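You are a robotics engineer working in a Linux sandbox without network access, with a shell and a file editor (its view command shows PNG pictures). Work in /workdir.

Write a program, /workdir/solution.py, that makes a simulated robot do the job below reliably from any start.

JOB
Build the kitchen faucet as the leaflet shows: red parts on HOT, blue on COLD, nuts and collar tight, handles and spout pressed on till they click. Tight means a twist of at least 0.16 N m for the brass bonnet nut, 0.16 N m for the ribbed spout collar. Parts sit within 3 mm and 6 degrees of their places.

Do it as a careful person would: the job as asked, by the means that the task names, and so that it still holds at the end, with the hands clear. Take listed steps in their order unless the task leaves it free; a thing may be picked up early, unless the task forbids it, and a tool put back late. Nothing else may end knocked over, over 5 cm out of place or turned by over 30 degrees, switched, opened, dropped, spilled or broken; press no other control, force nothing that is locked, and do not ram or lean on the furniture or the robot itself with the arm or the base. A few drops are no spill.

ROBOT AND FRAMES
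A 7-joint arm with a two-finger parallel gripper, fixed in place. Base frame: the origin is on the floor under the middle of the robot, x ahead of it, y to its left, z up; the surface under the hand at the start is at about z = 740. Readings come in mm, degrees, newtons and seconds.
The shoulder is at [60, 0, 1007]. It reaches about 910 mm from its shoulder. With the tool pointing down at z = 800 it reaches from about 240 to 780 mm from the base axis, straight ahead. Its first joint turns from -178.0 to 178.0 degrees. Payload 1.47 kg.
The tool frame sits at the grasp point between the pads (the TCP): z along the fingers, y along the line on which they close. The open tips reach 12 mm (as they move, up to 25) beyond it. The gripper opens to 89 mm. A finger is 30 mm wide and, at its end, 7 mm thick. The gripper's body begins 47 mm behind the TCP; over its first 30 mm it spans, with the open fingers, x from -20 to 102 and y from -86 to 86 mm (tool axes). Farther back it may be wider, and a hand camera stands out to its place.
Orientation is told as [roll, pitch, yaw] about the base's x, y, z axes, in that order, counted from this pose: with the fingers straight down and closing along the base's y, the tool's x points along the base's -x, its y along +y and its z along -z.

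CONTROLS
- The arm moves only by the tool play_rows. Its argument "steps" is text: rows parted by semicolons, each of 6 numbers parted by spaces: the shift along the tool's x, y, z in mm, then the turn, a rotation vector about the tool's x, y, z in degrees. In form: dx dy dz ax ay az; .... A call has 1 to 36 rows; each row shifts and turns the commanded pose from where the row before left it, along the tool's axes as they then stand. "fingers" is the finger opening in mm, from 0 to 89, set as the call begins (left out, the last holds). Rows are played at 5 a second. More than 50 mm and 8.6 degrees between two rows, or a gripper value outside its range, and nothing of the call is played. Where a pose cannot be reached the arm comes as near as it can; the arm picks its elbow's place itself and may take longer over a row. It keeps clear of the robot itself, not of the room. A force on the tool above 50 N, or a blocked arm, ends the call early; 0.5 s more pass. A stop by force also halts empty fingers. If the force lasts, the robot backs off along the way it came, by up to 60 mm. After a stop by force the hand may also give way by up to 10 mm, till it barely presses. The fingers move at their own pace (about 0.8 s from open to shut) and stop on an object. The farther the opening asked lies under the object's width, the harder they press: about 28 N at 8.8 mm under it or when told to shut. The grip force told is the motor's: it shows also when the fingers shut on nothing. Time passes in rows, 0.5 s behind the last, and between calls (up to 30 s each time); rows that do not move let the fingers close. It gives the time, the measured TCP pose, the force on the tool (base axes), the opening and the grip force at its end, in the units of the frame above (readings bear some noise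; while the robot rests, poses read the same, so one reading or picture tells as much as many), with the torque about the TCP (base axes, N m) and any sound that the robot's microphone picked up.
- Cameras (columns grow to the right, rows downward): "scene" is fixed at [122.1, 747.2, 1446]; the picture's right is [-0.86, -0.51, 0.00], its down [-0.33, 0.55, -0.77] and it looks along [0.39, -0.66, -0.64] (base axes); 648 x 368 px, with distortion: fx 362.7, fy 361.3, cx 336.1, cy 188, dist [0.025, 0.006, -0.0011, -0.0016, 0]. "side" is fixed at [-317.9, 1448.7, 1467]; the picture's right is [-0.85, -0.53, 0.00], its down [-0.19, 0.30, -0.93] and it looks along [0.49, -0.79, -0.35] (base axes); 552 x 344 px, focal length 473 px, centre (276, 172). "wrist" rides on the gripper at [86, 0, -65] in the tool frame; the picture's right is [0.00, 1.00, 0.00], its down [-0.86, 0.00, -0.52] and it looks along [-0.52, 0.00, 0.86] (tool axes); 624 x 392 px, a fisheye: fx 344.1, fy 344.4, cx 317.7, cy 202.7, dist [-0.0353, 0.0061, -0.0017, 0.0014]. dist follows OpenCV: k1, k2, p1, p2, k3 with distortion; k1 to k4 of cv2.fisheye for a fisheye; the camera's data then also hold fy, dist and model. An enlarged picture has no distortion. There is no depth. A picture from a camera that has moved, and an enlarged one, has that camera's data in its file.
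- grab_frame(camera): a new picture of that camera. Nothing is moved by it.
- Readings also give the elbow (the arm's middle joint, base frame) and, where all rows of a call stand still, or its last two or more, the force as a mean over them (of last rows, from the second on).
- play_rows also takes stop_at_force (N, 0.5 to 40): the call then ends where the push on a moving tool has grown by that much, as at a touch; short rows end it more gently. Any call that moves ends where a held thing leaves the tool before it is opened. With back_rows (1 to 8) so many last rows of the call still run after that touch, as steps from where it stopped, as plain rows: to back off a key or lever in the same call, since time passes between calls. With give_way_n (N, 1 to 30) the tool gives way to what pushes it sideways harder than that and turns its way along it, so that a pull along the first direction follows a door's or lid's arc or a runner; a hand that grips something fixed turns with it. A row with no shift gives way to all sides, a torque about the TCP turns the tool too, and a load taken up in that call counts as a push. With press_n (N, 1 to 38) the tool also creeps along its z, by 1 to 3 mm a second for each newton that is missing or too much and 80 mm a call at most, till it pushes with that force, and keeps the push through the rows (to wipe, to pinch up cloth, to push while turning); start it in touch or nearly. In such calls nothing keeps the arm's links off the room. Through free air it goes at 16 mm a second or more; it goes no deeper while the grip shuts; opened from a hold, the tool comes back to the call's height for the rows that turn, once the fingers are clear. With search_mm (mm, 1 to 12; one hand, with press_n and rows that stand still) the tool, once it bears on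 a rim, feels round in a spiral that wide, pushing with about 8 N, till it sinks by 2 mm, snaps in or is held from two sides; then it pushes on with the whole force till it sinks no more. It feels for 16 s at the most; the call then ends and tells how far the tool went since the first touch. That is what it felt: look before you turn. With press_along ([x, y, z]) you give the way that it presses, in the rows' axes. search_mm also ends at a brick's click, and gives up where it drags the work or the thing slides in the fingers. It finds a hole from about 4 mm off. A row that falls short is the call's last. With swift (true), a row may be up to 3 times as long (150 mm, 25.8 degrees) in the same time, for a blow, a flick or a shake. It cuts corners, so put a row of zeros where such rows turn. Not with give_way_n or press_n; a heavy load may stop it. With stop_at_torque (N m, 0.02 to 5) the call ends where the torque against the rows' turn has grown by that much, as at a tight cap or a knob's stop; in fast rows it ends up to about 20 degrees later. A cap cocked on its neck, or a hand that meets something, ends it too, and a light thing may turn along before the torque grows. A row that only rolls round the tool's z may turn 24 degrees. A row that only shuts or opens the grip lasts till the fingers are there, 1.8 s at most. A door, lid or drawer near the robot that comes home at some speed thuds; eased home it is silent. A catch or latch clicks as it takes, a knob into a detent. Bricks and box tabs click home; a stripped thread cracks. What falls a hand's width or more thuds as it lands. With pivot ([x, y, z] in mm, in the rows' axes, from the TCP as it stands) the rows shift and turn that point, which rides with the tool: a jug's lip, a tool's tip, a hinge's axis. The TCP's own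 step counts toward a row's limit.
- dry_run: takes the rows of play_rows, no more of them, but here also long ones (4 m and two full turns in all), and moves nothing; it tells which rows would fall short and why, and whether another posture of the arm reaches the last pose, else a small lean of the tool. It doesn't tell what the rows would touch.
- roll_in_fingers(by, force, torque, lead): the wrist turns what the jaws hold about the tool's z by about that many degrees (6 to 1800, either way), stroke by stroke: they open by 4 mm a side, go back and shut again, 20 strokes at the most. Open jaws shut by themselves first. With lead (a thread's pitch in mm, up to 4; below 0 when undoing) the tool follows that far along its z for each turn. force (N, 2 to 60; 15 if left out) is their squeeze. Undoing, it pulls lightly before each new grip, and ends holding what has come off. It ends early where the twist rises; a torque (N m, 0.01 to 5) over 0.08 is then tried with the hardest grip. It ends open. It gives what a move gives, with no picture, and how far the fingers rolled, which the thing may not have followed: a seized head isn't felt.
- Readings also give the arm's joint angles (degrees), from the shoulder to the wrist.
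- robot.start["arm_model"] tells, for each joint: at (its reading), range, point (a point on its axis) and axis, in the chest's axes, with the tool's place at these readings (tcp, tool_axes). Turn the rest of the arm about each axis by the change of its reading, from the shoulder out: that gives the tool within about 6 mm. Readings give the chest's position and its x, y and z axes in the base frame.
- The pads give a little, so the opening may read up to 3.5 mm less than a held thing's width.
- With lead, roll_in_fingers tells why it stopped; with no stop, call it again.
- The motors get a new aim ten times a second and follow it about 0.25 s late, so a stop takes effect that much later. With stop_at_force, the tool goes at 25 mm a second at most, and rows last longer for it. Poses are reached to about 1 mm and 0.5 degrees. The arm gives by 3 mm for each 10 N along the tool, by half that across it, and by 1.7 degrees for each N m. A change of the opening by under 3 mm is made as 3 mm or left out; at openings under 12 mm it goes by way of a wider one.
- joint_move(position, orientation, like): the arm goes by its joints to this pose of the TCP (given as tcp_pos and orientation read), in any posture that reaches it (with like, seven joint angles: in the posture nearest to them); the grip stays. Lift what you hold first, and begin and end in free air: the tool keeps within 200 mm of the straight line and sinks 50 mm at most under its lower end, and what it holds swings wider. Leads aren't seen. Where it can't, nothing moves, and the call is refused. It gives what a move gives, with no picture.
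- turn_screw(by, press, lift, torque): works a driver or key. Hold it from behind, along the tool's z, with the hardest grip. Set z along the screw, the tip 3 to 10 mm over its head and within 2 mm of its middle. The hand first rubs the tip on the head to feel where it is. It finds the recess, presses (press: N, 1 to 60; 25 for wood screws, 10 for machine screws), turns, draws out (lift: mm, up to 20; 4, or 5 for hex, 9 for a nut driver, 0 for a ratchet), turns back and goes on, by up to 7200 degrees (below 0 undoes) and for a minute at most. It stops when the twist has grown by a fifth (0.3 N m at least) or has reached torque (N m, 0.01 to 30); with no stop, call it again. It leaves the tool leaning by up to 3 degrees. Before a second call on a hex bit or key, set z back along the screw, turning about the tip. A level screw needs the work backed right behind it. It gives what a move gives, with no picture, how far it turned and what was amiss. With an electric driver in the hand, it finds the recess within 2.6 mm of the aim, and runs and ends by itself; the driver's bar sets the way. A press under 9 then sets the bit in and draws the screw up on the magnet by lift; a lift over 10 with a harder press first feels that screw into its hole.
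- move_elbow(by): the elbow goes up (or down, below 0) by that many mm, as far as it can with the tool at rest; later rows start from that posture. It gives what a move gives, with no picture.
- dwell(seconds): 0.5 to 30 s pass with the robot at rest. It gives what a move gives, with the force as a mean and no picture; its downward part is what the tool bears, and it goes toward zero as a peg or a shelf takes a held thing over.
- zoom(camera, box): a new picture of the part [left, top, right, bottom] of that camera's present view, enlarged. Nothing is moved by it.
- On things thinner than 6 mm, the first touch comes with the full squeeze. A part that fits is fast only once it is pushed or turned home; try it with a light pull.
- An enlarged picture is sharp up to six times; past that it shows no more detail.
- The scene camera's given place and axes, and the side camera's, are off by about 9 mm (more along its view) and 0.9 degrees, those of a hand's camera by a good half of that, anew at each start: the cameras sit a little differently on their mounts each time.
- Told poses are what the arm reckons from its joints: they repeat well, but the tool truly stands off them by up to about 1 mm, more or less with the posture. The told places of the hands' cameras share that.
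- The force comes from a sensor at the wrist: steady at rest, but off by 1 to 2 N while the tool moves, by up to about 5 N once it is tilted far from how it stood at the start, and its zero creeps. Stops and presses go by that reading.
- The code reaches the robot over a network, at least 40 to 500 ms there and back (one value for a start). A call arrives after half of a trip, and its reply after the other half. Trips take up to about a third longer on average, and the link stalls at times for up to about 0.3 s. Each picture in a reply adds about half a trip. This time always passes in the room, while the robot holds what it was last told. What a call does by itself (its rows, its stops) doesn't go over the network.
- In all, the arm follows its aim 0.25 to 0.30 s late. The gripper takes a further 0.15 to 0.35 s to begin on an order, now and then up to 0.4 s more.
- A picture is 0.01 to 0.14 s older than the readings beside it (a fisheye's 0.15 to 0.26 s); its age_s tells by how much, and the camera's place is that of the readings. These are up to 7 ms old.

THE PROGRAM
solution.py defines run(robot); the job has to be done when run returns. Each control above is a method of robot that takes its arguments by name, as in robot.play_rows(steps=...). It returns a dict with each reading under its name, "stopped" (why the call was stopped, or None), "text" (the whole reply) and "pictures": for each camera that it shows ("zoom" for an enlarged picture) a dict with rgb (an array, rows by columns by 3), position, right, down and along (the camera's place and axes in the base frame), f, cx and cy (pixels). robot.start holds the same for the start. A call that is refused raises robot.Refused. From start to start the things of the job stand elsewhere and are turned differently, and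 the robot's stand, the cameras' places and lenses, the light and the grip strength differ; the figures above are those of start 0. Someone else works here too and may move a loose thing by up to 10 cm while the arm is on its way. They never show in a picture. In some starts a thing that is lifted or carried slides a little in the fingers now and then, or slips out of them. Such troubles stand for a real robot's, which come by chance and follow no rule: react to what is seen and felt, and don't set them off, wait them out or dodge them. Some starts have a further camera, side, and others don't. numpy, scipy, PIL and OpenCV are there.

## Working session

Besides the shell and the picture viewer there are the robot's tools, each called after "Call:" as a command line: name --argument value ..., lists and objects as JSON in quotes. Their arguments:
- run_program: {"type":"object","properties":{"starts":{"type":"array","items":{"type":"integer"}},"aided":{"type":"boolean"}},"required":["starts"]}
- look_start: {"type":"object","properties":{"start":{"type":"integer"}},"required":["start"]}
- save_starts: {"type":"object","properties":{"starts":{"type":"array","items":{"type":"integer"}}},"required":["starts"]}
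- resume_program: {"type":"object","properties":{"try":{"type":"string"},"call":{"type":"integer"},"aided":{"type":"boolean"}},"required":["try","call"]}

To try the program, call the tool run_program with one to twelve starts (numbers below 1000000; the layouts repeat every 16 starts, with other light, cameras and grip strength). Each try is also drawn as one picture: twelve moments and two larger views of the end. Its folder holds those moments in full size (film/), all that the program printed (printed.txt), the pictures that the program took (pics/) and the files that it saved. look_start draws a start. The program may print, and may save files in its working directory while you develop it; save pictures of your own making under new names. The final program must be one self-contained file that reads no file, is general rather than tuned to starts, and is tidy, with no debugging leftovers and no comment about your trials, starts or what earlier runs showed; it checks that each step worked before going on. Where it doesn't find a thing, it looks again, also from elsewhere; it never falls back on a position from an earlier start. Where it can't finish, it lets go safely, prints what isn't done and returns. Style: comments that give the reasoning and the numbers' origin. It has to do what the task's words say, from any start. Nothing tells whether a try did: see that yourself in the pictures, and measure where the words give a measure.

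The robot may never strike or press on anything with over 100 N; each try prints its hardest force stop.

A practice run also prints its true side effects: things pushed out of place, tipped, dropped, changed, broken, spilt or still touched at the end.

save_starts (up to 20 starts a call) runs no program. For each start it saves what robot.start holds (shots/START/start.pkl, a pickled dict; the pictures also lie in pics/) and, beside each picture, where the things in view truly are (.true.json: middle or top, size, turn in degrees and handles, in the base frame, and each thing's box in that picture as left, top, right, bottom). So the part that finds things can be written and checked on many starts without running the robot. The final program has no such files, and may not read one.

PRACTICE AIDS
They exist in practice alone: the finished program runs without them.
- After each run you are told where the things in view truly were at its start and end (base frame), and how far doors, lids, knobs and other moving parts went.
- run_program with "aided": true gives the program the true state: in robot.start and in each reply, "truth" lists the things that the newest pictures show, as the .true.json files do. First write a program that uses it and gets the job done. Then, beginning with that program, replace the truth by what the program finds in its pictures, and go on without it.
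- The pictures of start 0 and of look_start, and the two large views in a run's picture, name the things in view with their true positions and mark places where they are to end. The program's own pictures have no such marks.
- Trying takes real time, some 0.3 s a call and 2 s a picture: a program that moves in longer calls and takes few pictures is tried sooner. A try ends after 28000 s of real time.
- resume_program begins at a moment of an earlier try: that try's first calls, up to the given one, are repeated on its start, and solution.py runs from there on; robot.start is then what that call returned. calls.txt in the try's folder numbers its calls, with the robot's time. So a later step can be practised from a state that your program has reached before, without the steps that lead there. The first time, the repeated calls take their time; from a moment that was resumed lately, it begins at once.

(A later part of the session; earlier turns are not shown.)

```bash
cd /workdir && cat dev/src/10_head* dev/src/20_solids* dev/src/30_shapes*
```

```text
"""Builds the kitchen faucet as its leaflet shows.

Order: deck plate, cartridges, nuts and collar, bell covers, spout and handles.
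Every thing is found in the wrist camera's pictures by fitting its known edges.
Every move is checked against a model of the hand, the arm and the things found.
Units are mm, degrees, N and N m. A pose is a 4 x 4 matrix in the base frame.
"""
import collections
import contextlib
import functools
import itertools
import math
import re

import cv2
import numpy as np
from scipy.optimize import least_squares
from scipy.spatial.transform import Rotation

UP = np.array([0.0, 0.0, 1.0])
FINGERS_DOWN = np.diag([1.0, -1.0, -1.0])   # tool axes with the camera on the +x side
TOLD_ZERO = np.diag([-1.0, 1.0, -1.0])      # tool axes at the told orientation [0, 0, 0]
NOMINAL_BENCH = 740.0                       # from the task; measured once the deck is found


class Trouble(Exception):
    """A step did not work out; the caller may try it again."""


class Unreachable(Trouble):
    """No safe pose or way was found; nothing has moved."""


class Missing(Trouble):
    """A thing was looked for everywhere, in vain."""


# ---------------------------------------------------------------- geometry

def turn(axis, degrees):
    return Rotation.from_euler(axis, degrees, degrees=True).as_matrix()


def pose(place=(0, 0, 0), axes=None):
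    result = np.eye(4)
    result[:3, 3] = place
    if axes is not None:
        result[:3, :3] = axes
    return result


def upright(x, y, z, yaw=0.0):
    return pose((x, y, z), turn('z', yaw))


def nudge(step):
    """The pose of a shift and a rotation vector."""
    return pose(step[:3], Rotation.from_rotvec(step[3:], degrees=True).as_matrix())


def shifted(frame, by):
    return pose(frame[:3, 3] + by, frame[:3, :3])


def inverse(frame):
    return pose(-frame[:3, :3].T @ frame[:3, 3], frame[:3, :3].T)


def carry(frame, points):
    return np.asarray(points, float) @ frame[:3, :3].T + frame[:3, 3]


def length(vectors):
    return np.linalg.norm(vectors, axis=-1)


def unit(vectors):
    return vectors / (length(vectors)[..., None] + 1e-12)


def wrap(degrees, period=360.0):
    return (degrees + period / 2) % period - period / 2


def bearing(vector):
    return math.degrees(math.atan2(vector[1], vector[0]))


def yaw_of(frame):
    return bearing(frame[:3, 0])


def lean_of(frame):
    return math.degrees(math.acos(np.clip(frame[2, 2], -1, 1)))


def apart(a, b):
    """Distance and angle between two poses."""
    angle = Rotation.from_matrix(a[:3, :3].T @ b[:3, :3]).magnitude()
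    return length(a[:3, 3] - b[:3, 3]), math.degrees(angle)


def tool_axes(heading, pitch=0.0):
    """The camera's side faces `heading`; pitch swings the fingers toward that side."""
    return turn('z', heading) @ FINGERS_DOWN @ turn('y', pitch)


def spread(reach, step):
    """Values from -reach to reach, through 0."""
    count = int(round(reach / step))
    return np.arange(-count, count + 1) * float(step)


# ---------------------------------------------------------------- solids

def block(middle, half, corner=0.0, axes=None):
    """A box whose upright edges are rounded: box, cylinder or slot-shaped plate."""
    return pose(middle, axes), np.array(half, float), corner


def drum(radius, bottom, top, x=0.0, y=0.0):
    return block((x, y, (bottom + top) / 2), (radius, radius, (top - bottom) / 2), radius)


def rod(start, end, radius):
    start, end = np.array(start, float), np.array(end, float)
    axes = Rotation.align_vectors([unit(end - start)], [UP])[0].as_matrix()
    return block((start + end) / 2, (radius, radius, length(end - start) / 2), radius, axes)


def placed(frame, blocks):
    return [(frame @ own, half, corner) for own, half, corner in blocks]


def skin(blocks, spacing=9.0):
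    """Points that cover the sides of some blocks."""
    points = []
    for frame, half, corner in blocks:
        flat = half[:2] - corner
        rim = [np.sign(d) * flat + corner * d for d in
               (turn('z', angle + 11.25)[:2, 0] for angle in np.arange(16) * 22.5)]
        rim = np.vstack([np.linspace(a, b, int(length(b - a) / spacing) + 1, endpoint=False)
                         for a, b in zip(rim, rim[1:] + rim[:1])])
        if half[:2].max() < spacing + 4:
            rim = rim[::2]
        for z in np.linspace(-half[2], half[2], int(half[2] / spacing) + 2):
            points.append(carry(frame, np.c_[rim, np.full(len(rim), z)]))
    return np.vstack(points)


class Solids:
    """Signed distances to a set of blocks."""

    def __init__(self, blocks):
        frames = np.array([inverse(b[0]) for b in blocks], np.float32)
        self.axes, self.offset = frames[:, :3, :3], frames[:, :3, 3:]
        self.corner = np.array([b[2] for b in blocks], np.float32)[:, None]
        self.half = np.array([b[1] for b in blocks], np.float32)[:, :, None]

    def each(self, points, chosen=slice(None)):
        local = np.abs(self.axes[chosen] @ points.T.astype(np.float32) + self.offset[chosen])
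        x, y, z = (local - self.half[chosen]).transpose(1, 0, 2)
        corner = self.corner[chosen]
        x, y = x + corner, y + corner
        side = np.hypot(np.maximum(x, 0), np.maximum(y, 0)) + np.minimum(np.maximum(x, y), 0) - corner
        return np.hypot(np.maximum(side, 0), np.maximum(z, 0)) + np.minimum(np.maximum(side, z), 0)

    def distance(self, points):
        # Blocks that cannot be the nearest for any point, or only from afar, are left out.
        middle = points.mean(0)
        from_middle = self.each(middle[None])[:, 0]
        chosen = from_middle <= max(from_middle.min(), length(points - middle).max() + 100)
        return self.each(points, chosen).min(0)

    def hide(self, points, eye):
        """Which points cannot be seen from the eye, by marching along their rays."""
        way, far = unit(eye - points), length(eye - points)
        gone, hidden = np.full(len(points), 1.0), np.zeros(len(points), bool)
        for _ in range(30):
            live = np.flatnonzero(~hidden & (gone < far))
            if not len(live):
                break
            gap = self.distance(points[live] + gone[live, None] * way[live])
            hidden[live] = gap < -0.4
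            gone[live] += np.maximum(gap, 1.5 + 0.05 * gone[live])
        return hidden


# ---------------------------------------------------------------- the hand

CAMERA_PLACE = np.array([86.0, 0.0, -65.0])       # in the tool frame, from the task
CAMERA_PITCH = 31.2                               # its view leans so far toward the fingers
WRIST_LENGTH = 247.0                              # from the TCP back to the wrist, by the arm's model
WRIST_BEND = 18.0                                 # a straighter wrist may flip over, and then reaches less
STRETCHED = 33.0                                  # elbow angle 10 degrees short of the longest reach


def tip_reach(gap):
    """How far the tips pass the TCP. They swing on 55 mm links: 12 mm open, 25 mm shut."""
    return math.sqrt(55 ** 2 - (gap / 2 - 8.5) ** 2) - 30


def knuckle(gap):
    """y and z of the linkage's outer bend, measured in pictures at three openings."""
    return np.interp(gap, (0, 30, 62, 89), (48, 61, 73, 82)), np.interp(gap, (0, 30, 62, 89), (-37, -45, -56, -69))


def finger_blocks(gap):
    """What the fingers hide from the camera, in the tool frame, with a little to spare."""
    tip, (bend_y, bend_z) = tip_reach(gap), knuckle(gap)
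    blocks = []
    for side in (1, -1):
        blocks += [block((0, side * (gap / 2 + 4.5), tip - 20), (15.5, 4, 20.5)),
                   block((0, side * (gap / 2 + 11), tip - 31), (13, 5, 23)),
                   rod((0, side * (gap / 2 + 13), tip - 45), (0, side * bend_y, bend_z), 12)]
    return blocks


def hand_balls(gap):
    """The hand as balls (x, y, z, radius) in the tool frame, measured in pictures of it.

    The pads are exact. The other balls are about 3 mm too large, as room for error.
    """
    tip, (bend_y, bend_z) = tip_reach(gap), knuckle(gap)
    balls = []
    for side in (1, -1):
        for x, back in itertools.product((-15, -7.5, 0, 7.5, 15), (0, 10, 20, 30, 40)):
            if back == 0 or abs(x) == 15:
                balls += [(x, side * (gap / 2 + y), tip - back, 0) for y in (0, 7)]
        for x, back in itertools.product((-5, 5), (13, 22, 31)):
            balls.append((x, side * (gap / 2 + 9), tip - back, 5))
        balls += [(x, side * (gap / 2 + 11), tip - 45, 8) for x in (-8, 8)]
        joints = [(gap / 2 + 11, tip - 45), (bend_y, bend_z), (45, -84)]
        for a, b in zip(joints, joints[1:]):
            balls += [(0, side * y, z, 9) for y, z in np.linspace(a, b, 5)[1:]]
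        balls.append((0, side * 45, -164, 14))                          # cable plug
    for z in (-58, -76, -95, -115, -135):                               # tapering body
        half = np.interp(z, (-150, -47), (37.5, 21)) - 9
        balls += [(x, y, z, 12) for x in (-half, half) for y in np.linspace(-41, 41, 6)]
        balls += [(0, y, z, 12) for y in (-41, 41)]
    balls += [(-44, y, z, 16) for y in (-8, 8) for z in (-92, -110)]    # box on the far side
    balls += [(x, 0, z, 11) for x, z in np.linspace((42, -118), (74, -94), 4)]
    balls += [(89, 0, -76, 26)]                                         # camera
    balls += [(0, 0, z, 43) for z in (-150, -175, -200, -225, -250)]    # flange and last link
    return np.array(balls, float)


def lowest_point(tool, gap):
    balls = hand_balls(gap)
    return (carry(tool, balls[:, :3])[:, 2] - balls[:, 3]).min()


class Kinematics:
    """The arm's posture for a tool pose, with the elbow straight above the reach."""

    def __init__(self, start):
        model = start['arm_model']
        chest = pose(start['chest position'], np.array(start['chest axes']).T)
        self.points = carry(chest, model['point'])
        self.axes = unit(np.array(model['axis']) @ chest[:3, :3].T)
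        self.tool = chest @ pose(model['tcp'], np.array(model['tool_axes']).T)
        self.at = np.radians(model['at'])
        self.limits = np.array(model['range'])
        self.shoulder = self.points[1]

    def forward(self, angles):
        count = len(angles)
        rotation, shift = np.tile(np.eye(3), (count, 1, 1)), np.zeros((count, 3))
        points, axes = [], []
        for joint in range(7):
            points.append(rotation @ self.points[joint] + shift)
            axes.append(rotation @ self.axes[joint])
            change = (angles[:, joint] - self.at[joint])[:, None] * self.axes[joint]
            rotation = rotation @ Rotation.from_rotvec(change).as_matrix()
            shift = points[-1] - rotation @ self.points[joint]
        return (rotation @ self.tool[:3, :3], rotation @ self.tool[:3, 3] + shift,
                np.stack(points, 1), np.stack(axes, 1))

    def solve(self, poses):
        """Joint angles, whether they reach each pose, and the places of the joints."""
        poses = np.asarray(poses)
        out = poses[:, :3, 3] - WRIST_LENGTH * poses[:, :3, 2] - self.shoulder
        azimuth = np.arctan2(out[:, 1], out[:, 0])
        facing = np.arctan2(poses[:, 0, 1], -poses[:, 1, 1])
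        angles = np.tile(np.radians([0.0, 15, 0, 100, 0, 55, 0]), (len(poses), 1))
        angles[:, 0] = azimuth
        angles[:, 6] = wrap(azimuth - facing, 2 * np.pi)
        lever = 200.0                                                     # weighs radians against mm
        for _ in range(22):
            rotation, place, points, axes = self.forward(angles)
            twist = Rotation.from_matrix(poses[:, :3, :3] @ rotation.transpose(0, 2, 1)).as_rotvec()
            error = np.c_[poses[:, :3, 3] - place, lever * twist]
            if np.abs(error).max() < 0.2:
                break
            slope = np.concatenate([np.cross(axes, place[:, None] - points), lever * axes], 2)
            slope[:, 2] = 0
            step = np.linalg.solve(slope @ slope.transpose(0, 2, 1) + 60 * np.eye(7), slope @ error[..., None])[..., 0]
            angles += step / np.maximum(1, np.abs(step).max(1, keepdims=True) / 0.4)
            angles[:, 3] = np.maximum(angles[:, 3], math.radians(STRETCHED))
        angles = np.degrees(angles)
        within = (angles > self.limits[:, 0] + 8) & (angles < self.limits[:, 1] - 8)
        within[:, 5] &= angles[:, 5] > WRIST_BEND
        # With the wrist near the base axis, small steps would swing the whole arm round.
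        return angles, (length(error) < 1) & within.all(1) & (length(out[:, :2]) > 160), points


# ---------------------------------------------------------------- the things
# All sizes were measured in enlarged pictures. A thing's origin is the middle of its foot.
# A curve is (points, tangents, radii): a sharp edge has radius 0; a round bar is given
# by its axis, because its outline depends on where it is seen from.

def ring(radius, z, x=0.0, y=0.0, start=0.0, span=360.0, share=1.0):
    """share: thins the points out, so that the ring counts for less in a fit."""
    count = int(share * span / 360 * (20 + 1.2 * radius))
    angle = np.radians(start + (np.arange(count) + 0.5) * span / count)
    cos, sin, zero = np.cos(angle), np.sin(angle), np.zeros(count)
    return np.c_[x + radius * cos, y + radius * sin, zero + z], np.c_[-sin, cos, zero], zero


def line(start, end, count, radius=0.0):
    start, end = np.array(start, float), np.array(end, float)
    points = start + ((np.arange(count) + 0.5) / count)[:, None] * (end - start)
    return points, np.tile(unit(end - start), (count, 1)), np.full(count, float(radius))


def outline(corners, spacing):
    corners = np.array(corners, float)
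    return [line(a, b, max(2, int(length(b - a) / spacing))) for a, b in zip(corners, np.roll(corners, -1, 0))]


def oblong(x, y, z, half_x, half_y, spacing):
    return outline([(x + i * half_x, y + j * half_y, z) for i, j in ((1, 1), (-1, 1), (-1, -1), (1, -1))], spacing)


class Shape:
    def __init__(self, curves, blocks, period=0.0, paint=None):
        """period: the turn about z after which it looks the same; 0 for a round thing.

        paint: points on its red or blue part.
        """
        self.paint = paint
        self.points, self.tangents, self.radii = (np.concatenate(c) for c in zip(*curves))
        self.blocks, self.period = blocks, period
        self.solids = Solids(blocks)
        self.skin = skin(blocks, 9.0 if np.ptp(self.points, axis=0).max() < 300 else 40.0)
        self.middle = (self.skin.min(0) + self.skin.max(0)) / 2
        self.height = self.skin[:, 2].max()

    def edges(self, eye):
        """Points and tangents of the edges that face an eye in the thing's own frame."""
        bar = self.radii > 0
        aside = unit(np.cross(self.tangents, self.points - eye)) * self.radii[:, None]
        points = np.vstack([self.points + aside, (self.points - aside)[bar]])
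        tangents = np.vstack([self.tangents, self.tangents[bar]])
        seen = ~self.solids.hide(points, eye) & (length(np.cross(tangents, unit(points - eye))) > 0.25)
        return points[seen], tangents[seen]


DECK_HEIGHT = 80.0       # its top over the bench
VALVE_SPACING = 101.6    # middle pipe to valve pipes
VALVE_TOP, MIDDLE_TOP = 33.4, 35.5
LABEL_X = -48.0
HANDLE_HUB = 23 * UP     # where its arms meet
SPOUT_BEND, SPOUT_STEM = 55.0, 151.5    # radius of the gooseneck, and the height where it begins

# The deck is screwed to the bench. In its frame, as measured in pictures: the bench's front
# edge and its near end, and the next workplace (a flat cover, small parts, then tall things).
BENCH_FRONT, BENCH_END = -229.0, -369.0
NEXT_WORKPLACE = [block((-95, 420, -71), (100, 33, 9)), block((110, 520, -57), (340, 80, 23)),
                  block((110, 880, 60), (340, 300, 140))]


def deck_shape():
    """Origin on the top, at the middle pipe. The labels lie toward -x."""
    curves = [ring(13.67, MIDDLE_TOP), ring(9.6, MIDDLE_TOP)]
    blocks = [block((0, 0, -10), (64, 158, 10)), drum(13.6, 0, MIDDLE_TOP), block((0, 0, -76), (12, 182, 4))]
    for y in (VALVE_SPACING, -VALVE_SPACING):
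        curves += [ring(13.67, VALVE_TOP, y=y), ring(11.7, VALVE_TOP, y=y)] + oblong(LABEL_X, y, 0, 10, 22, 3)
        blocks += [drum(13.6, 0, VALVE_TOP, y=y), block((0, np.sign(y) * 147, -50), (61, 11, 30))]
    return Shape(curves, blocks, 360)


def holder_shape():
    """Origin under the spout's hole; the strip with the two empty holes runs toward -x."""
    curves = oblong(0, 0, 33.5, 30, 25, 4) + [ring(10.5, 15.5, x=-95), ring(10.5, 15.5, x=-155), ring(3.6, 15.5, x=-49.7)]
    curves += [line((-35, y, 15.5), (-185, y, 15.5), 25) for y in (-25, 25)] + [line((-185, -25, 15.5), (-185, 25, 15.5), 10)]
    return Shape(curves, [block((0, 0, 17), (30, 25, 17)), block((-107, 0, 8), (78, 25, 8))], 360)


def leaflet_shape():
    """An A3 board that leans back toward +x on a flat foot. Origin: middle of its front edge."""
    back, top = 142.0, 265.0
    lean = turn('y', math.degrees(math.atan2(back, top)))
    face = block(np.array([back / 2, 0, top / 2]) + 5 * lean[:, 0], (5, 210, 150), axes=lean)
    foot = block((97, 0, 0), (97, 210, 4))
    return Shape(outline([(0, -210, 4), (0, 210, 4), (back, 210, top), (back, -210, top)], 8), [face, foot], 360)


def plate_shape():
    curves = [ring(14.5, 12, x=x) for x in (-VALVE_SPACING, 0, VALVE_SPACING)]
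    curves += [line((-100, y, 11), (100, y, 11), 20) for y in (-27.3, 27.3)]
    curves += [ring(27.3, 11, 100, 0, -90, 180), ring(27.3, 11, -100, 0, 90, 180)]
    return Shape(curves, [block((0, 0, 5.5), (128, 28, 5.5), 28)], 180)


def cartridge_shape():
    rings = ((10.15, 4), (10.1, 6.5), (10.2, 19), (10, 26.1), (8, 26.1), (7.1, 42), (4, 42), (4, 60.8), (3, 61.9))
    bars = ((2, 26, 10.1), (27, 41, 8), (44, 60, 4))
    curves = [ring(*sizes) for sizes in rings] + [line(low * UP, high * UP, 8, radius) for low, high, radius in bars]
    return Shape(curves, [drum(10.1, 0, 26), drum(8, 26, 42), drum(4, 42, 61.5)],
                 paint=np.vstack([ring(8.1, 35)[0], ring(6, 42.1)[0]]))


def nut_shape():
    corners = [turn('z', 60 * k) @ (19.65, 0, 15) for k in range(6)]
    slabs = [block((0, 0, 7.5), (9.8, 17, 7.5), axes=turn('z', 60 * k)) for k in range(3)]
    return Shape([ring(8.7, 15)] + outline(corners, 2.4), slabs, 60)


def collar_shape():
    return Shape([ring(19, 30), ring(10.5, 30)], [drum(19, 0, 30)])


def bell_shape():
    return Shape([ring(8.7, 36), ring(16, 36), ring(22.5, 31)],
                 [drum(24.5, 0, 24), drum(22.5, 24, 31), drum(16, 31, 36)])


def handle_shape():
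    curves = [ring(9, 32.6), ring(12.1, 0), line((0, 0, 2), (0, 0, 16), 6, 12.1)]
    blocks = [drum(12, 0, 27), drum(9, 27, 32.6)]
    for k in range(4):
        way, hub = turn('z', 90 * k)[:, 0], HANDLE_HUB
        onto_arm = pose(hub, turn('z', 90 * k) @ turn('y', 90))
        curves.append(line(hub + 13 * way, hub + 21 * way, 5, 4.4))
        for points, tangents, radii in (ring(5.9, 25, share=0.5), ring(4.4, 29, share=0.5)):        # the knob
            curves.append((carry(onto_arm, points), tangents @ onto_arm[:3, :3].T, radii))
        blocks += [rod(hub + 11 * way, hub + 29 * way, 4.4), rod(hub + 24 * way, hub + 26 * way, 5.8)]
    return Shape(curves, blocks, 90, np.vstack([ring(5, 32.7)[0], ring(12.2, 9, share=0.5)[0]]))


def spout_shape():
    """Origin at the tip of the spigot; the gooseneck bends toward +x."""
    bend = [np.array([SPOUT_BEND * (1 - math.cos(a)), 0, SPOUT_STEM + SPOUT_BEND * math.sin(a)])
            for a in np.radians(np.arange(0, 181, 15))]
    mouth = 2 * SPOUT_BEND
    curves = [ring(8.4, 0), ring(14, 37.3), ring(9.5, 47.7),        # spigot, flange, root of the stem
              line((0, 0, 55), bend[0], 14, 9.1), line((mouth, 0, 130), bend[-1], 5, 10)]
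    curves += [line(a, b, 4, 9.1) for a, b in zip(bend, bend[1:])]
    blocks = [drum(8.4, 0, 37), drum(14, 36, 37.5), drum(9, 37, SPOUT_STEM), drum(9, 139, SPOUT_STEM, x=mouth),
              drum(12, 125, 139, x=mouth)] + [rod(a, b, 9) for a, b in zip(bend[::2], bend[2::2])]
    return Shape(curves, blocks, 360)


SHAPES = {'deck': deck_shape(), 'holder': holder_shape(), 'leaflet': leaflet_shape(), 'plate': plate_shape(),
          'cartridge': cartridge_shape(), 'nut': nut_shape(), 'collar': collar_shape(), 'bell': bell_shape(),
          'handle': handle_shape(), 'spout': spout_shape()}

# How the two top-heavy parts lie when they have fallen over, against an upright frame under
# their middle: the cartridge on its body, the handle on the rim of its foot and two knobs or one.
FALLEN = {'cartridge': [pose((-31, 0, 10.1), turn('y', 90))],
          'handle': [pose((-18, 0, 10.8), turn('y', 64) @ turn('z', 45)), pose((-14, 0, 8.8), turn('y', 47))]}


class Thing:
    def __init__(self, kind, frame=None, colour=None):
        self.kind, self.frame, self.colour = kind, frame, colour
        self.shape = SHAPES[kind]
        self.last_seen = None       # a point, while the thing is being looked for
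        self.post = None            # y of the pipe that it belongs on
        self.mounted = False        # it is on that pipe, though perhaps not home yet

    def __str__(self):
        return f'{self.colour} {self.kind}' if self.colour else self.kind

    @property
    def middle(self):
        return carry(self.frame, self.shape.middle)

    @property
    def fallen(self):
        return lean_of(self.frame) > 20

    @property
    def blocks(self):
        return [] if self.frame is None else placed(self.frame, self.shape.blocks)
```

```bash
cd /workdir && cat dev/src/40_vision* dev/src/45_finding*
```

```text
# ---------------------------------------------------------------- pictures

class View:
    """A wrist picture with its camera, and the tool's pose and opening at that time."""

    def __init__(self, picture, tool, gap, mount, lens_shift=0.0):
        self.rgb = np.ascontiguousarray(picture['rgb'], np.uint8)
        self.size = np.array(self.rgb.shape[1::-1])
        left, _, right = np.linalg.svd(np.c_[picture['right'], picture['down'], picture['along']])
        # The camera's told place has an error of its own, so it is reckoned from the tool's.
        self.told = pose(carry(tool, CAMERA_PLACE), left @ right)
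        self.focal = np.array([picture['f'], picture.get('fy', picture['f'])])
        self.fisheye = picture['dist'] if picture.get('model') == 'fisheye' else None
        self.centre = np.array([picture['cx'], picture['cy']]) + (0 if self.fisheye is None else lens_shift)
        self.tool, self.gap, self.fingers = tool, gap, placed(tool, finger_blocks(gap))
        self.smooth = cv2.GaussianBlur(self.rgb.astype(np.float32), (0, 0), 0.8)
        self.fields = {}
        self.set_mount(mount)

    def set_mount(self, mount):
        """mount: how the camera truly stands off its told pose (shift, rotation vector)."""
        self.camera = self.told @ nudge(mount)
        self.eye = self.camera[:3, 3]

    def project(self, points):
        local = (points - self.eye) @ self.camera[:3, :3]
        if self.fisheye is None:
            return local[..., :2] / np.maximum(local[..., 2:], 1) * self.focal + self.centre
        off = np.hypot(local[..., 0], local[..., 1]) + 1e-9
        angle = np.arctan2(off, local[..., 2])
        bent = angle * np.polyval(np.r_[self.fisheye[::-1], 1], angle ** 2)
        return local[..., :2] * (bent / off)[..., None] * self.focal + self.centre

    def inside(self, pixels):
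        return ((pixels > 3) & (pixels < self.size - 4)).all(-1)

    def scale_at(self, point):
        """Pixels per mm."""
        return self.focal[0] / length(point - self.eye)

    def sample(self, image, pixels):
        pixels = pixels.astype(np.float32)
        return cv2.remap(image, pixels[..., 0], pixels[..., 1], cv2.INTER_LINEAR, borderMode=cv2.BORDER_REPLICATE)

    def sees(self, points, blocks=()):
        seen = self.inside(self.project(points))
        if seen.any():
            seen[seen] = ~Solids(self.fingers + list(blocks)).hide(points[seen], self.eye)
        return seen

    def edges(self, shape, frame, blocks=()):
        """The shape's edges that this picture shows, in the shape's own frame."""
        points, tangents = shape.edges(carry(inverse(frame), self.eye))
        seen = self.sees(carry(frame, points), blocks)
        return points[seen], tangents[seen]

    def normals(self, points, tangents):
        pixels = self.project(points)
        along = unit(self.project(points + 0.5 * tangents) - pixels)
        return pixels, np.stack([-along[..., 1], along[..., 0]], -1)

    def field(self, shrink):
        if shrink not in self.fields:
            self.fields[shrink] = edge_field(cv2.resize(self.rgb, None, fx=1 / shrink, fy=1 / shrink,
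                                                        interpolation=cv2.INTER_AREA))
        return self.fields[shrink]

    def nearest_edges(self, points, tangents, reach):
        """For each model point the best edge within `reach` pixels: place, normal and weight."""
        pixels, normals = self.normals(points, tangents)
        steps = spread(reach + 1, 0.5)
        profile = self.sample(self.smooth, pixels[:, None] + steps[:, None] * normals[:, None])
        slope = length(profile[:, 2:] - profile[:, :-2])
        before, here, after, steps = slope[:, :-2], slope[:, 1:-1], slope[:, 2:], steps[2:-2]
        merit = ((here >= before) & (here > after)) * np.sqrt(here) * np.exp(-(steps / reach) ** 2)
        best = np.arange(len(points)), merit.argmax(1)
        before, here, after = before[best], here[best], after[best]
        offset = steps[best[1]] + np.clip(0.25 * (before - after) / np.minimum(before - 2 * here + after, -1e-6), -0.3, 0.3)
        return pixels + offset[:, None] * normals, normals, (merit[best] > 0) * here / (here + 10)


def edge_field(image):
    """Edge direction at each pixel as (cos 2a, sin 2a), fading to 0 where there is no edge.

    Chrome is lighter or darker than the bench as the light falls, so the sign of an
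    edge is ignored. A step of about 3 grey levels a pixel counts half.
    """
    image = cv2.GaussianBlur(image.astype(np.float32), (0, 0), 0.7)
    dx, dy = cv2.Sobel(image, -1, 1, 0, scale=1 / 8), cv2.Sobel(image, -1, 0, 1, scale=1 / 8)
    xx, yy, xy = (dx * dx).sum(2), (dy * dy).sum(2), (dx * dy).sum(2)
    # Dividing by the energy round about keeps the flanks of a strong edge from counting as edge.
    total = np.maximum(xx + yy, cv2.GaussianBlur(xx + yy, (0, 0), 1.5)) + 3 * 3.0 ** 2
    return np.dstack([(xx - yy) / total, 2 * xy / total])


def doubled(normals):
    return np.stack([normals[..., 0] ** 2 - normals[..., 1] ** 2, 2 * normals[..., 0] * normals[..., 1]], -1)


def agreement(shape, views, frame, shifts, blocks=(), grain=1.0):
    """How well the pictures show the shape at `frame` moved by each shift: 1 at best, 0 by chance.

    grain (mm) is the error that may be left. A shape that is mostly hidden scores low.
    """
    total, count = np.zeros(len(shifts)), 0
    for view in views:
        points, tangents = view.edges(shape, frame, blocks)
        if not len(points):
            continue
        points = carry(frame, points)
        wanted = doubled(view.normals(points, tangents @ frame[:3, :3].T)[1])
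        shrink = max(1, round(grain * view.scale_at(points.mean(0)) / 1.2))
        pixels = view.project(points + shifts[:, None])
        found = view.sample(view.field(shrink), (pixels + 0.5) / shrink - 0.5)
        total += ((found * wanted).sum(2) * view.inside(pixels)).sum(1)
        count += len(points)
    return total / max(count, 0.5 * len(shape.points))


def search(shape, views, frames, shifts, blocks=(), grain=1.0):
    """The best of all frames and shifts, with its score."""
    scores = np.array([agreement(shape, views, frame, shifts, blocks, grain) for frame in frames])
    which, shift = np.unravel_index(scores.argmax(), scores.shape)
    return shifted(frames[which], shifts[shift]), scores.max()


def lattice(xs=(0,), ys=(0,), zs=(0,)):
    return np.array(list(itertools.product(xs, ys, zs)), float)


def turned(frame, angles):
    return [frame @ upright(0, 0, 0, angle) for angle in angles]


def fit(shape, views, frame, leeway, blocks=(), reaches=(2.0, 1.0, 0.6), pivot=None, mount=None):
    """Moves the shape onto the nearest edges. Returns its pose and the camera's mount.

    leeway: how far it may well move along and about the axes of `pivot` (its own frame if
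    left out); 0 holds it. reaches: how far an edge is looked for in each round, in mm.
    If a mount is given, it is fitted too.
    """
    pivot = frame if pivot is None else pivot
    start = inverse(pivot) @ frame
    first = np.r_[np.zeros(6), np.zeros(6) if mount is None else mount]
    leeway = np.r_[leeway, np.zeros(6) if mount is None else MOUNT_LEEWAY]
    free = leeway > 0

    def unpack(values):
        state = first.copy()
        state[free] = values
        if mount is not None:
            for view in views:
                view.set_mount(state[6:])
        return pivot @ nudge(state[:6]) @ start, state[6:]

    def misses(values, matches):
        now = unpack(values)[0]
        return np.concatenate([values / leeway[free]] + [
            2 * weight * ((view.project(carry(now, points)) - pixels) * normals).sum(1)
            for view, points, pixels, normals, weight in matches])

    values = first[free]
    for reach in reaches:
        now, matches = unpack(values)[0], []
        for view in views:
            points, tangents = view.edges(shape, now, blocks)
            if len(points):
                pixels = max(1.5, reach * view.scale_at(carry(now, points.mean(0))))
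                matches.append((view, points) + view.nearest_edges(carry(now, points), tangents @ now[:3, :3].T, pixels))
        values = least_squares(misses, values, args=(matches,), loss='cauchy', f_scale=1.5, max_nfev=25).x
    return unpack(values)


MOUNT_LEEWAY = (5, 5, 8, 0.6, 0.6, 0.6)     # what the task tells of the hand camera's error


def tints(rgb):
    """How red and how blue each pixel is: about 1 on the painted parts, 0 or less on wood, brass and grey."""
    red, green, blue = np.moveaxis(np.log(rgb.astype(np.float32) + 6), -1, 0)
    return {'red': np.minimum(red - 2 * green + blue, 1.5 * (red - green)),
            'blue': np.minimum(blue - red, 2.5 * (blue - green))}


class Plan:
    """A level grid over the bench, onto which pictures are redrawn as if from straight above."""

    def __init__(self, frame, xs, ys):
        self.step = xs[1] - xs[0]
        self.frame = frame
        self.points = carry(frame, np.stack(np.meshgrid(xs, ys, [0.0]), -1)[:, :, 0]).astype(np.float32)

    def draw(self, view, height):
        return view.sample(view.rgb, view.project(self.points + height * UP))

    def seen(self, view, height, blocks=()):
        coarse = self.points[::6, ::6] + height * UP
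        seen = view.sees(coarse.reshape(-1, 3), blocks).reshape(coarse.shape[:2]).astype(np.float32)
        return cv2.resize(seen, self.points.shape[1::-1])


def peaks(score, spacing, floor, most):
    """Rows and columns of the highest local maxima, `spacing` cells apart or more."""
    size = 2 * int(spacing) + 1
    rows, columns = np.nonzero((score == cv2.dilate(score, np.ones((size, size), np.uint8))) & (score > floor))
    order = np.argsort(-score[rows, columns])[:most]
    return list(zip(rows[order], columns[order]))


def spot_deck(view):
    """The deck's rough pose from its red and blue labels, and the side (+1, -1 in y) that is HOT."""
    below = upright(view.eye[0], view.eye[1], NOMINAL_BENCH + DECK_HEIGHT)
    plan = Plan(below, spread(520, 2), spread(520, 2))
    tint, seen = tints(plan.draw(view, 0)), plan.seen(view, 0)
    spots = {}
    for colour, image in tint.items():
        image = np.clip(image, 0, 0.6) * seen
        patch = cv2.GaussianBlur(image, (0, 0), 4) - cv2.GaussianBlur(image, (0, 0), 14)
        spots[colour] = [plan.points[spot].astype(float) for spot in peaks(patch, 10, 0.08, 12)]
    found = [(0.0, None, 0)]
    for red, blue in itertools.product(spots['red'], spots['blue']):
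        if abs(length(red - blue) - 2 * VALVE_SPACING) < 20:
            for side in (1, -1):
                frame = upright(*(red + blue) / 2, bearing(side * (red - blue)) - 90) @ pose((-LABEL_X, 0, 0))
                frame, score = search(SHAPES['deck'], [view], turned(frame, spread(3, 1.5)),
                                      lattice(spread(8, 1.5), spread(8, 1.5), spread(16, 4)), grain=2)
                found.append((score, frame, side))
    return max(found, key=lambda item: item[0])



class Chart(Plan):
    """Several pictures laid over each other on one level grid.

    Redrawn for the height of an edge, all pictures show that edge at the same place,
    while things of other heights blur out. So matching there tells the kinds apart.
    """

    def __init__(self, frame, half_x, half_y, views, blocks):
        super().__init__(frame, spread(half_x, 1.5), spread(half_y, 1.5))
        self.views, self.blocks, self.layers = views, blocks, {}

    def layer(self, height):
        """The mean edge field, redness and blueness at that height."""
        if height not in self.layers:
            total, weights = 0.0, 0.15
            for view in self.views:
                steep = unit(view.eye - self.points[::6, ::6])[..., 2] ** 3
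                weight = (self.seen(view, height, self.blocks) * cv2.resize(steep, self.points.shape[1::-1]))[..., None]
                image = self.draw(view, height)
                colours = [np.clip(tint, 0, 0.6) for tint in tints(image).values()]
                total, weights = total + weight * np.dstack([edge_field(image)] + colours), weights + weight
            self.layers[height] = (total / weights).astype(np.float32)
        return self.layers[height]

    def by_edges(self, shape, most, yaws=None):
        """Rough frames where the shape's sharp, level edges show."""
        level = (shape.radii == 0) & (np.abs(shape.tangents[:, 2]) < 0.01) & (shape.points[:, 2] < 100)
        reach = length(shape.points[level, :2]).max()
        skip = 2 if reach > 50 else 1       # long edges are found on a coarser grid, for speed
        step, half = self.step * skip, int(reach / self.step / skip) + 2
        if yaws is None:
            yaws = np.arange(0, shape.period or 1, min(20, math.degrees(1.5 * step / reach)))
        scores = [0.0] * len(yaws)
        for height in np.unique(shape.points[level, 2]):
            chosen = level & (shape.points[:, 2] == height)
            field = cv2.GaussianBlur(self.layer(height)[..., :2], (0, 0), 0.5 * skip)[::skip, ::skip]
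            for index, yaw in enumerate(yaws):
                column, row = np.round((shape.points[chosen] @ turn('z', yaw).T)[:, :2] / step + half).astype(int).T
                kernel = np.zeros((2 * half + 1, 2 * half + 1, 2), np.float32)
                np.add.at(kernel, (row, column), doubled(shape.tangents[chosen] @ turn('z', yaw + 90).T) / level.sum())
                scores[index] += sum(cv2.filter2D(field[..., c], -1, kernel[..., c], borderType=cv2.BORDER_CONSTANT) for c in (0, 1))
        best = np.argmax(scores, 0)
        return [pose(self.points[::skip, ::skip][spot], self.frame[:3, :3] @ turn('z', yaws[best[spot]]))
                for spot in peaks(np.max(scores, 0), 20 / step, 0.06, most)]

    def by_colour(self, colour, height, most):
        """Rough frames under patches of that colour, about 20 mm wide."""
        tint = self.layer(height)[..., 2 if colour == 'red' else 3]
        patch = cv2.GaussianBlur(tint, (0, 0), 3.5) - cv2.GaussianBlur(tint, (0, 0), 10)
        return [pose(self.points[spot], self.frame[:3, :3]) for spot in peaks(patch, 10, 0.03, most)]


def paint_share(thing, frame, views, blocks):
    """How much of the thing's painted part shows its colour, as far as it is in sight."""
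    points, values = carry(frame, thing.shape.paint), []
    for view in views:
        seen = view.sees(points, list(blocks) + placed(frame, thing.shape.blocks))
        if seen.any():
            values.append(tints(view.sample(view.smooth, view.project(points[seen])[None]))[thing.colour][0])
    return (np.concatenate(values) > 0.2).mean() if values else 0.0


# Least agreement for a match: midway between right and wrong matches on this kit.
# Thin chrome bars show their edges badly, but the painted parts must show their colour too.
LEAST_AGREEMENT = {'plate': 0.42, 'nut': 0.46, 'collar': 0.5, 'bell': 0.44, 'handle': 0.2, 'cartridge': 0.2,
                   'holder': 0.25, 'leaflet': 0.25, 'spout': 0.25}


def merit(thing, frame, views, blocks):
    """Above 1 if the pictures show the thing at that pose."""
    if thing.colour and paint_share(thing, frame, views, blocks) < 0.3:
        return 0.0
    return agreement(thing.shape, views, frame, lattice(), blocks)[0] / LEAST_AGREEMENT[thing.kind]


def match(thing, frame, views, blocks, reach=4.0):
    """Settles a thing that stands on the bench onto the pictures, from a rough frame."""
    shape = thing.shape
    yaws = (0,) if not shape.period else spread(shape.period // 20 * 10, 10) if shape.period <= 90 else spread(1, 1)
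    grain = max(1.0, reach / 6)
    frame, _ = search(shape, views, turned(frame, yaws), lattice(spread(reach, grain), spread(reach, grain)), blocks, grain)
    leeway = (5, 5, 0, 0, 0, 10 if shape.period else 0)
    return fit(shape, views, frame, leeway, blocks, (1.5 * grain, 1.0, 0.7))[0]


def match_fallen(thing, place, views, blocks, reach):
    """Settles a thing that has fallen over onto the pictures, from a rough place on the bench."""
    shape, found = thing.shape, []
    for rest in FALLEN[thing.kind]:
        frames = [frame @ rest for frame in turned(place, range(0, 360, 6))]
        frame, _ = search(shape, views, frames, lattice(spread(reach, 1), spread(reach, 1)), blocks)
        found.append(fit(shape, views, frame, (5, 5, 0.5, 3, 3, 10), blocks, (2, 1, 0.6), pose(carry(frame, shape.middle)))[0])
    return found


def match_held(thing, frame, view, blocks):
    """Settles a thing in the fingers onto a picture, from where it was last.

    Between flat pads it can only slide along them and swivel about the line on which they close.
    """
    shape, pads = thing.shape, view.tool @ pose((0, 0, tip_reach(view.gap) - 10))
    swivelled = [pads @ pose(axes=turn('y', angle)) @ inverse(pads) @ frame for angle in spread(30, 3)]
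    slides = lattice(spread(6, 1), (0,), np.arange(-6, 20, 1.0)) @ pads[:3, :3].T
    found = []
    # A pose far from the last one has to fit clearly better.
    for start, bonus in ((frame, 1.15), (search(shape, [view], swivelled, slides, blocks)[0], 1.0)):
        if shape.period in (60, 90):        # gripped askew, it may have turned toward its flats or knobs
            start = search(shape, [view], turned(start, spread(12, 2)), lattice(), blocks)[0]
        settled = fit(shape, [view], start, (2, 0.3, 2, 0, 2, 0), blocks, (1.5, 0.8, 0.5), pads)[0]
        found.append((bonus * agreement(shape, [view], settled, lattice(), blocks, 0.4)[0], settled))
    trace_found(view, found)
    return max(found, key=lambda item: item[0])[1]


def match_spout(frame, views, blocks):
    """Settles the spout, which stands in a hole and may have swivelled, onto the pictures.

    The hand sees it along the plane of its bend, so its lean in that plane is kept.
    """
    shape = SHAPES['spout']
    frame, _ = search(shape, views, turned(frame, spread(18, 1.5)), lattice(spread(2, 1), spread(2, 1)), blocks)
    return fit(shape, views, frame, (0.7, 0.7, 0.1, 0.7, 0, 3), blocks, (1.5, 1.0, 0.6))[0]
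```

```bash
cd /workdir && cat dev/src/50_motion*
```

```text
# ---------------------------------------------------------------- moving

LIGHT_TOUCH = 5.0       # N; safely over the 2 N by which the force is off while the tool moves
HIGH_UP = 1170.0        # z of the TCP; the tips are then 140 mm over the leaflet, the tallest thing
OUT_OF_REACH = 'out of reach'


class Arm:
    """Plans and plays moves that keep the hand, the arm and what it holds off the known things."""

    def __init__(self, robot, obstacles):
        self.robot, self.obstacles = robot, obstacles
        self.reading = robot.start
        self.kinematics = Kinematics(robot.start)
        self.mount = np.zeros(6)
        self.lens_shift = np.zeros(2)       # of whole pictures against enlarged ones, in pixels
        self.lens = robot.start['pictures']['wrist']
        self.start = self.pose
        self.load = None        # (thing, its pose in the tool frame)
        self.asked_gap = self.gap
        self.clicks = 0
        self.stopped = None     # why the last call ended early

    @property
    def pose(self):
        return pose(self.reading['tcp_pos'], turn('xyz', self.reading['orientation']) @ TOLD_ZERO)

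    @property
    def gap(self):
        return self.reading['finger_gap']

    @property
    def force(self):
        return np.array(self.reading['ft_force'])

    @property
    def twist(self):
        return self.reading['moment'][2]

    def call(self, control, **arguments):
        try:
            self.reading = getattr(self.robot, control)(**arguments)
        except self.robot.Refused as refusal:
            raise Trouble(f'{control} was refused: {refusal}') from refusal
        text = self.reading['text']
        self.clicks += bool(re.search(r'^heard:.*(snap|click)', text, re.MULTILINE))
        self.stopped = self.reading['stopped'] or (OUT_OF_REACH if OUT_OF_REACH in text else None)
        if self.load and self.gap < self.asked_gap + 2:     # the fingers have shut on nothing
            thing, hold = self.load
            self.load, thing.frame, thing.last_seen = None, None, (self.pose @ hold)[:3, 3]
            raise Trouble(f'the {thing} slipped out of the fingers')

    # Poses are interpolated round the shoulder, and the heading is counted from the line of
    # reach. So a move neither cuts through the robot nor winds the last joint past its end.

    def polar(self, frame):
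        out = frame[:3, 3] - self.kinematics.shoulder
        heading, pitch, roll = Rotation.from_matrix(frame[:3, :3] @ FINGERS_DOWN).as_euler('ZYX', degrees=True)
        return np.array([length(out[:2]), bearing(out), frame[2, 3], wrap(heading - bearing(out)), -pitch, roll])

    def from_polar(self, values):
        reach, azimuth, z, heading, pitch, roll = np.atleast_2d(values).T
        frames = np.tile(np.eye(4), (len(z), 1, 1))
        frames[:, :3, :3] = turn('ZYX', np.c_[azimuth + heading, -pitch, roll]) @ FINGERS_DOWN
        frames[:, :2, 3] = self.kinematics.shoulder[:2] + (reach * [np.cos(np.radians(azimuth)), np.sin(np.radians(azimuth))]).T
        frames[:, 2, 3] = z
        return frames

    def course(self, stops, step, angle):
        """Poses along some stops (polar), at most `step` mm and `angle` degrees apart."""
        values = []
        for a, b in zip(stops, stops[1:]):
            change = b - a
            way = length([change[0], math.radians(change[1]) * max(a[0], b[0]), change[2]])
            swing = length([change[1] + change[3], change[4], change[5]])
            values += list(np.linspace(a, b, math.ceil(max(way / step, swing / angle, 1e-9)) + 1)[1:])
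        return self.from_polar(values)

    def room(self, frames, gap, solids, load=None, joints=None):
        """The least distance to the solids at each pose; of the forearm too if its joints are given."""
        frames, balls = np.asarray(frames), hand_balls(gap)
        if load is not None:
            balls = np.vstack([balls, np.pad(carry(load[1], load[0].shape.skin), ((0, 0), (0, 1)))])
        points = balls[:, :3] @ frames[:, :3, :3].transpose(0, 2, 1) + frames[:, None, :3, 3]
        radii = balls[:, 3]
        if joints is not None:
            wrist, elbow, flange = joints[:, 5], joints[:, 3], frames[:, :3, 3] - 215 * frames[:, :3, 2]
            links = [wrist + share * (elbow - wrist) for share in np.linspace(0, 1, 8)] + [(wrist + flange) / 2]
            points, radii = np.concatenate([points, np.stack(links, 1)], 1), np.r_[radii, np.full(len(links), 62.0)]
        gaps = [solids.distance(some.reshape(-1, 3)).reshape(len(some), -1)
                for some in np.array_split(points, math.ceil(len(points) / 6))]
        return (np.vstack(gaps) - radii).min(1)

    def clearance(self, frames, gap, solids, load=None):
        """As room(), but -inf where the arm does not reach."""
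        _, reached, joints = self.kinematics.solve(frames)
        result = np.full(len(frames), -np.inf)
        if reached.any():
            result[reached] = self.room(np.asarray(frames)[reached], gap, solids, load, joints[reached])
        return result

    def strain(self, frame):
        """A cost for poses that fold the arm up tightly or wind its last joint far round."""
        out = (frame[:3, 3] - self.kinematics.shoulder)[:2]
        wrist = out - WRIST_LENGTH * frame[:2, 2]
        return 0.2 * max(0, 280 - wrist @ unit(out)) + 0.3 * max(0, abs(self.polar(frame)[3]) - 120)

    def routes(self, a, b):
        """Ways from a to b (polar), the simple and low ones first."""
        yield [a, b]
        lowest = min(a[2], b[2])
        for reach, height in sorted(itertools.product((900, 620, 520, 420), range(860, 1130, 40)),
                                    key=lambda item: item[1] - 0.3 * min(item[0], 700)):
            if height > lowest:
                over_a, over_b = (np.r_[min(p[0], reach), p[1], max(p[2], height), p[3:]] for p in (a, b))
                yield [a, over_a, over_b, b]
                yield [a, np.r_[a[:2], over_a[2:]], over_a, over_b, np.r_[b[:2], over_b[2:]], b]
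        dice = np.random.default_rng(0)
        for _ in range(150):
            vias = [p + dice.uniform((-200, -12, 0, -30, -20, 0), (60, 12, 260, 30, 20, 0)) for p in (a, b)]
            yield [a] + vias + [b]

    def route(self, goal, gap, anyhow=False):
        """The first way that keeps 25 mm of room, less only near ends that have less themselves.

        anyhow: whether or not the usual posture reaches it.
        """
        solids, start = self.obstacles(), self.pose
        at_ends = self.room([start, goal], gap, solids, self.load)
        for stops in self.routes(self.polar(start), self.polar(goal)):
            frames = self.course(stops, 15, 6)
            needed = np.minimum.reduce([np.full(len(frames), 25.0)] + [
                room - 2 + 0.1 * length(frames[:, :3, 3] - end[:3, 3]) for room, end in zip(at_ends, (start, goal))])
            if (self.room(frames[::4], gap, solids, self.load) >= needed[::4]).all():
                # The start itself may lie within the margin that plans keep from the joints' ends.
                away = (length(frames[:, :3, 3] - start[:3, 3]) > 50) & (not anyhow)
                rooms = self.clearance(frames, gap, solids, self.load)
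                if not away.all():
                    rooms[~away] = self.room(frames[~away], gap, solids, self.load)
                if (rooms >= needed - 4).all():
                    return stops
        raise Unreachable('no free way')

    def play(self, frames, **options):
        """Plays poses as rows. Returns why it was stopped, if it was."""
        for first in range(0, len(frames), 36):
            rows, last = [], self.pose if first == 0 else frames[first - 1]
            for frame in frames[first:first + 36]:
                step = inverse(last) @ frame
                rows.append(np.r_[step[:3, 3], Rotation.from_matrix(step[:3, :3]).as_rotvec(degrees=True)])
                last = frame
            self.call('play_rows', steps='; '.join(' '.join(f'{v:.3f}' for v in row) for row in rows), **options)
            if self.stopped:
                break
        return self.stopped

    def straight(self, goal, step=20.0, **options):
        start = self.pose
        way, angle = apart(start, goal)
        swing = Rotation.from_matrix(start[:3, :3].T @ goal[:3, :3]).as_rotvec()
        shares = np.linspace(0, 1, math.ceil(max(way / step, angle / 5, 1)) + 1)[1:]
        return self.play([pose(start[:3, 3] + share * (goal - start)[:3, 3],
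                               start[:3, :3] @ Rotation.from_rotvec(share * swing).as_matrix())
                          for share in shares], **options)

    def settle(self, goal, points=((0, 0, 0),), within=0.3):
        """Nudges the tool till some points that ride with it are at their places, seen from above.

        The joints stick, so a pose is first reached only to about 1 mm, but it is read to 0.1 mm.
        """
        for _ in range(10):
            now = self.pose
            offs = carry(goal, points) - carry(now, points)
            off = offs.mean(0)
            askew = apart(now, goal)[1] > 0.7 or length((offs - off)[:, :2]).max() > within
            if length(off * (1, 1, 0.4)) < within and not askew:
                return
            if self.straight(goal if askew else shifted(now, 0.8 * off), stop_at_force=LIGHT_TOUCH):
                return

    def roll(self, degrees, step=22.0, **options):
        """Turns about the fingers' axis, clockwise as the hand sees it. Returns why it was stopped, if it was."""
        rows = max(1, math.ceil(abs(degrees) / step))
        self.call('play_rows', steps='; '.join([f'0 0 0 0 0 {degrees / rows:.2f}'] * rows), **options)
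        return self.stopped

    def fingers(self, gap):
        self.asked_gap = float(gap)
        self.call('play_rows', steps='; '.join(['0 0 0 0 0 0'] * 3), fingers=self.asked_gap)

    def push(self, line, force, floor, enough=lambda: False):
        """Pushes straight down, along the plumb line of a pose, with up to `force`; then eases off.

        It ends early with the TCP at the height `floor`, or when enough() says so. Returns the
        lowest pose. The arm gives by about 0.6 mm for each newton and also drifts outward under
        load, which jams a close fit. So it goes in short steps, each back toward the line and
        away from any side load.
        """
        tare, line = self.force, line.copy()
        self.straight(shifted(line, (floor - line[2, 3]) * UP), step=5, stop_at_force=3)
        start, asked = self.pose, np.zeros(3)
        for _ in range(70):
            now, load = self.pose, self.force - tare
            trace_push(self, line, load)
            if load[2] > force - 1 or now[2, 3] < floor + 0.5 or enough():
                break
            side = load * (1, 1, 0) * (length(load[:2]) > 1)
            line = shifted(line, 0.04 * side)
            step = 0.9 * (line - now)[:3, 3] + 0.25 * side
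            step[2] = -np.clip((force - load[2]) / 2, 0.7, 2.5)
            asked += step
            if self.play([shifted(now, step)]):     # after a stop, the aim is where the tool is
                start, asked = self.pose, np.zeros(3)
        lowest = self.pose
        # A seventh of the aim's lead is taken up by the joints' friction.
        self.straight(shifted(lowest, 0.86 * ((lowest - start)[:3, 3] - asked)), step=6)
        return lowest

    def travel(self, goal, gap=None):
        """Goes to a pose by a free way, setting the fingers as it starts."""
        for attempt in range(3):
            arrived = self.follow(self.route(goal, max(self.gap, gap or 0)), gap)
            if arrived and (attempt or self.load or not self.wound_up()):
                if np.any(np.array(apart(self.pose, goal)) > (3, 1.5)):
                    self.straight(goal)
                return
            if not self.load:
                self.unwind(goal)
        raise Trouble('the arm fell short')

    def follow(self, stops, gap=None):
        """Plays a route leg by leg. Returns whether the arm reached its end."""
        options = {} if gap is None else {'fingers': float(gap)}
        for leg in zip(stops, stops[1:]):
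            if np.abs(leg[1] - leg[0]).max() > 0.1 or leg[1] is stops[-1]:
                stopped = self.play(self.course(leg, 35, 8), **options)
                if stopped not in (None, OUT_OF_REACH):
                    raise Trouble(f'the move was stopped: {stopped}')
                self.raise_elbow()
                if stopped:
                    return False
        return True

    def withdraw(self, rise):
        """Backs the hand away from what it has let go, upward or along itself, whichever has more room."""
        start, solids = self.pose, self.obstacles()
        ways = [UP, unit(UP - start[:3, 2]), -start[:3, 2]]
        ends = [[shifted(start, share * rise * way) for share in (0.1, 0.2, 0.4, 0.7, 1)] for way in ways]
        rooms = [min(4, self.clearance(frames, self.gap, solids).min()) for frames in ends]
        if self.straight(ends[int(np.argmax(rooms))][-1], stop_at_force=10):
            raise Trouble('the hand is caught')

    def raise_elbow(self):
        """The arm lets its elbow drift aside and down; the plans count on it being on top."""
        planned, _, joints = self.kinematics.solve([self.pose])
        off = joints[0, 3] - self.reading['elbow']
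        trace_posture(self, planned[0], off)
        if length(off) > 50 and off[2] > 3:
            self.call('move_elbow', by=float(off[2] + 8))

    def wound_up(self):
        """With the upper arm upright, joints 1 and 3 lie in line and may wind up against each other."""
        angles = self.reading['joint angles']
        return abs(angles[2]) > 75 or angles[5] < 0

    def unwind(self, goal):
        """Goes high up to where the upper arm stands upright. From there the joints unwind with little swing.

        The unwinding ends a little farther out, where the postures differ.
        """
        reaches = np.arange(380, 560, 5)
        leans = self.kinematics.solve(self.from_polar([(reach, 0, HIGH_UP, 0, 0, 0) for reach in reaches]))[0][:, 1]
        reach = reaches[np.abs(leans).argmin()]
        here, there = ((place[1], HIGH_UP, np.clip(place[3], -140, 140), 0, 0) for place in map(self.polar, (self.pose, goal)))
        self.follow(self.route(self.from_polar([reach, *here])[0], self.gap, anyhow=True))
        if self.pose[2, 3] < HIGH_UP - 40:
            raise Trouble('the arm cannot get up into free air')
        for end in (there, here):
            with contextlib.suppress(Trouble):
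                trace('unwind', np.round(self.reading['joint angles']), self.reading['clock'])
                return self.take_posture(self.from_polar([reach + 30, *end])[0])

    def take_posture(self, goal):
        """By the joints, into the posture that the plans assume. Only for free air."""
        angles = self.kinematics.solve([goal])[0][0]
        told = Rotation.from_matrix(goal[:3, :3] @ TOLD_ZERO).as_euler('xyz', degrees=True)
        self.call('joint_move', position=goal[:3, 3].tolist(), orientation=told.tolist(), like=angles.tolist())

    def look(self, points=None):
        """A wrist picture; enlarged round some points if they are given."""
        self.call('dwell', seconds=0.5)         # a picture is up to 0.26 s old
        if points is None:
            picture = self.robot.grab_frame(camera='wrist')['pictures']['wrist']
        else:
            whole = self.expected_view()
            pixels = whole.project(np.reshape(points, (-1, 3)))
            middle = np.clip((pixels.min(0) + pixels.max(0)) / 2, 52, whole.size - 52)
            half = max(52, np.ptp(pixels, axis=0).max() / 2 + 4)        # 52: six times, the sharpest
            box = np.r_[np.maximum(middle - half, 0), np.minimum(middle + half, whole.size)]
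            picture = self.robot.zoom(camera='wrist', box=[int(v) for v in box])['pictures']['zoom']
        return View(picture, self.pose, self.gap, self.mount, self.lens_shift)

    def expected_view(self):
        """The camera as it stands now, for working out where things will show."""
        view = View(self.lens, self.start, self.gap, self.mount)
        view.told = self.pose @ inverse(self.start) @ view.told
        view.set_mount(self.mount)
        return view

    def viewpoint(self, target, distances, cost, blocks=(), gap=89.0):
        """The free and reachable pose of least cost(heading, pitch, way to the eye) that sees the target."""
        azimuth, options = bearing(target - self.kinematics.shoulder), []
        for heading, pitch, aim, distance in itertools.product(spread(150, 30), range(-15, 61, 15), (0, -15), distances):
            axes = tool_axes(azimuth + heading, pitch)
            back = -axes @ turn('y', -CAMERA_PITCH - aim)[:, 2]
            eye = target + distance * back
            frame = pose(eye - axes @ CAMERA_PLACE, axes)
            price = cost(heading, pitch, back) + 0.2 * abs(aim) + 0.1 * abs(distance - distances[0]) + self.strain(frame)
            options.append((price, eye, frame))
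        options.sort(key=lambda option: option[0])
        solids, screens = self.obstacles(), Solids(blocks) if len(blocks) else None
        for first in range(0, len(options), 40):
            batch = options[first:first + 40]
            for (_, eye, frame), room in zip(batch, self.clearance([option[2] for option in batch], gap, solids)):
                if room > 20 and not (screens and screens.hide(target + lattice((-15, 15), (-15, 15)), eye).any()):
                    return frame
        raise Unreachable('no place to look from')


def seen_from(way):
    """Cost of a viewpoint: its angle from the wanted way to the eye, and a little for a turned wrist."""
    return lambda heading, pitch, back: math.degrees(math.acos(min(1, back @ way))) + 0.08 * abs(heading)
```

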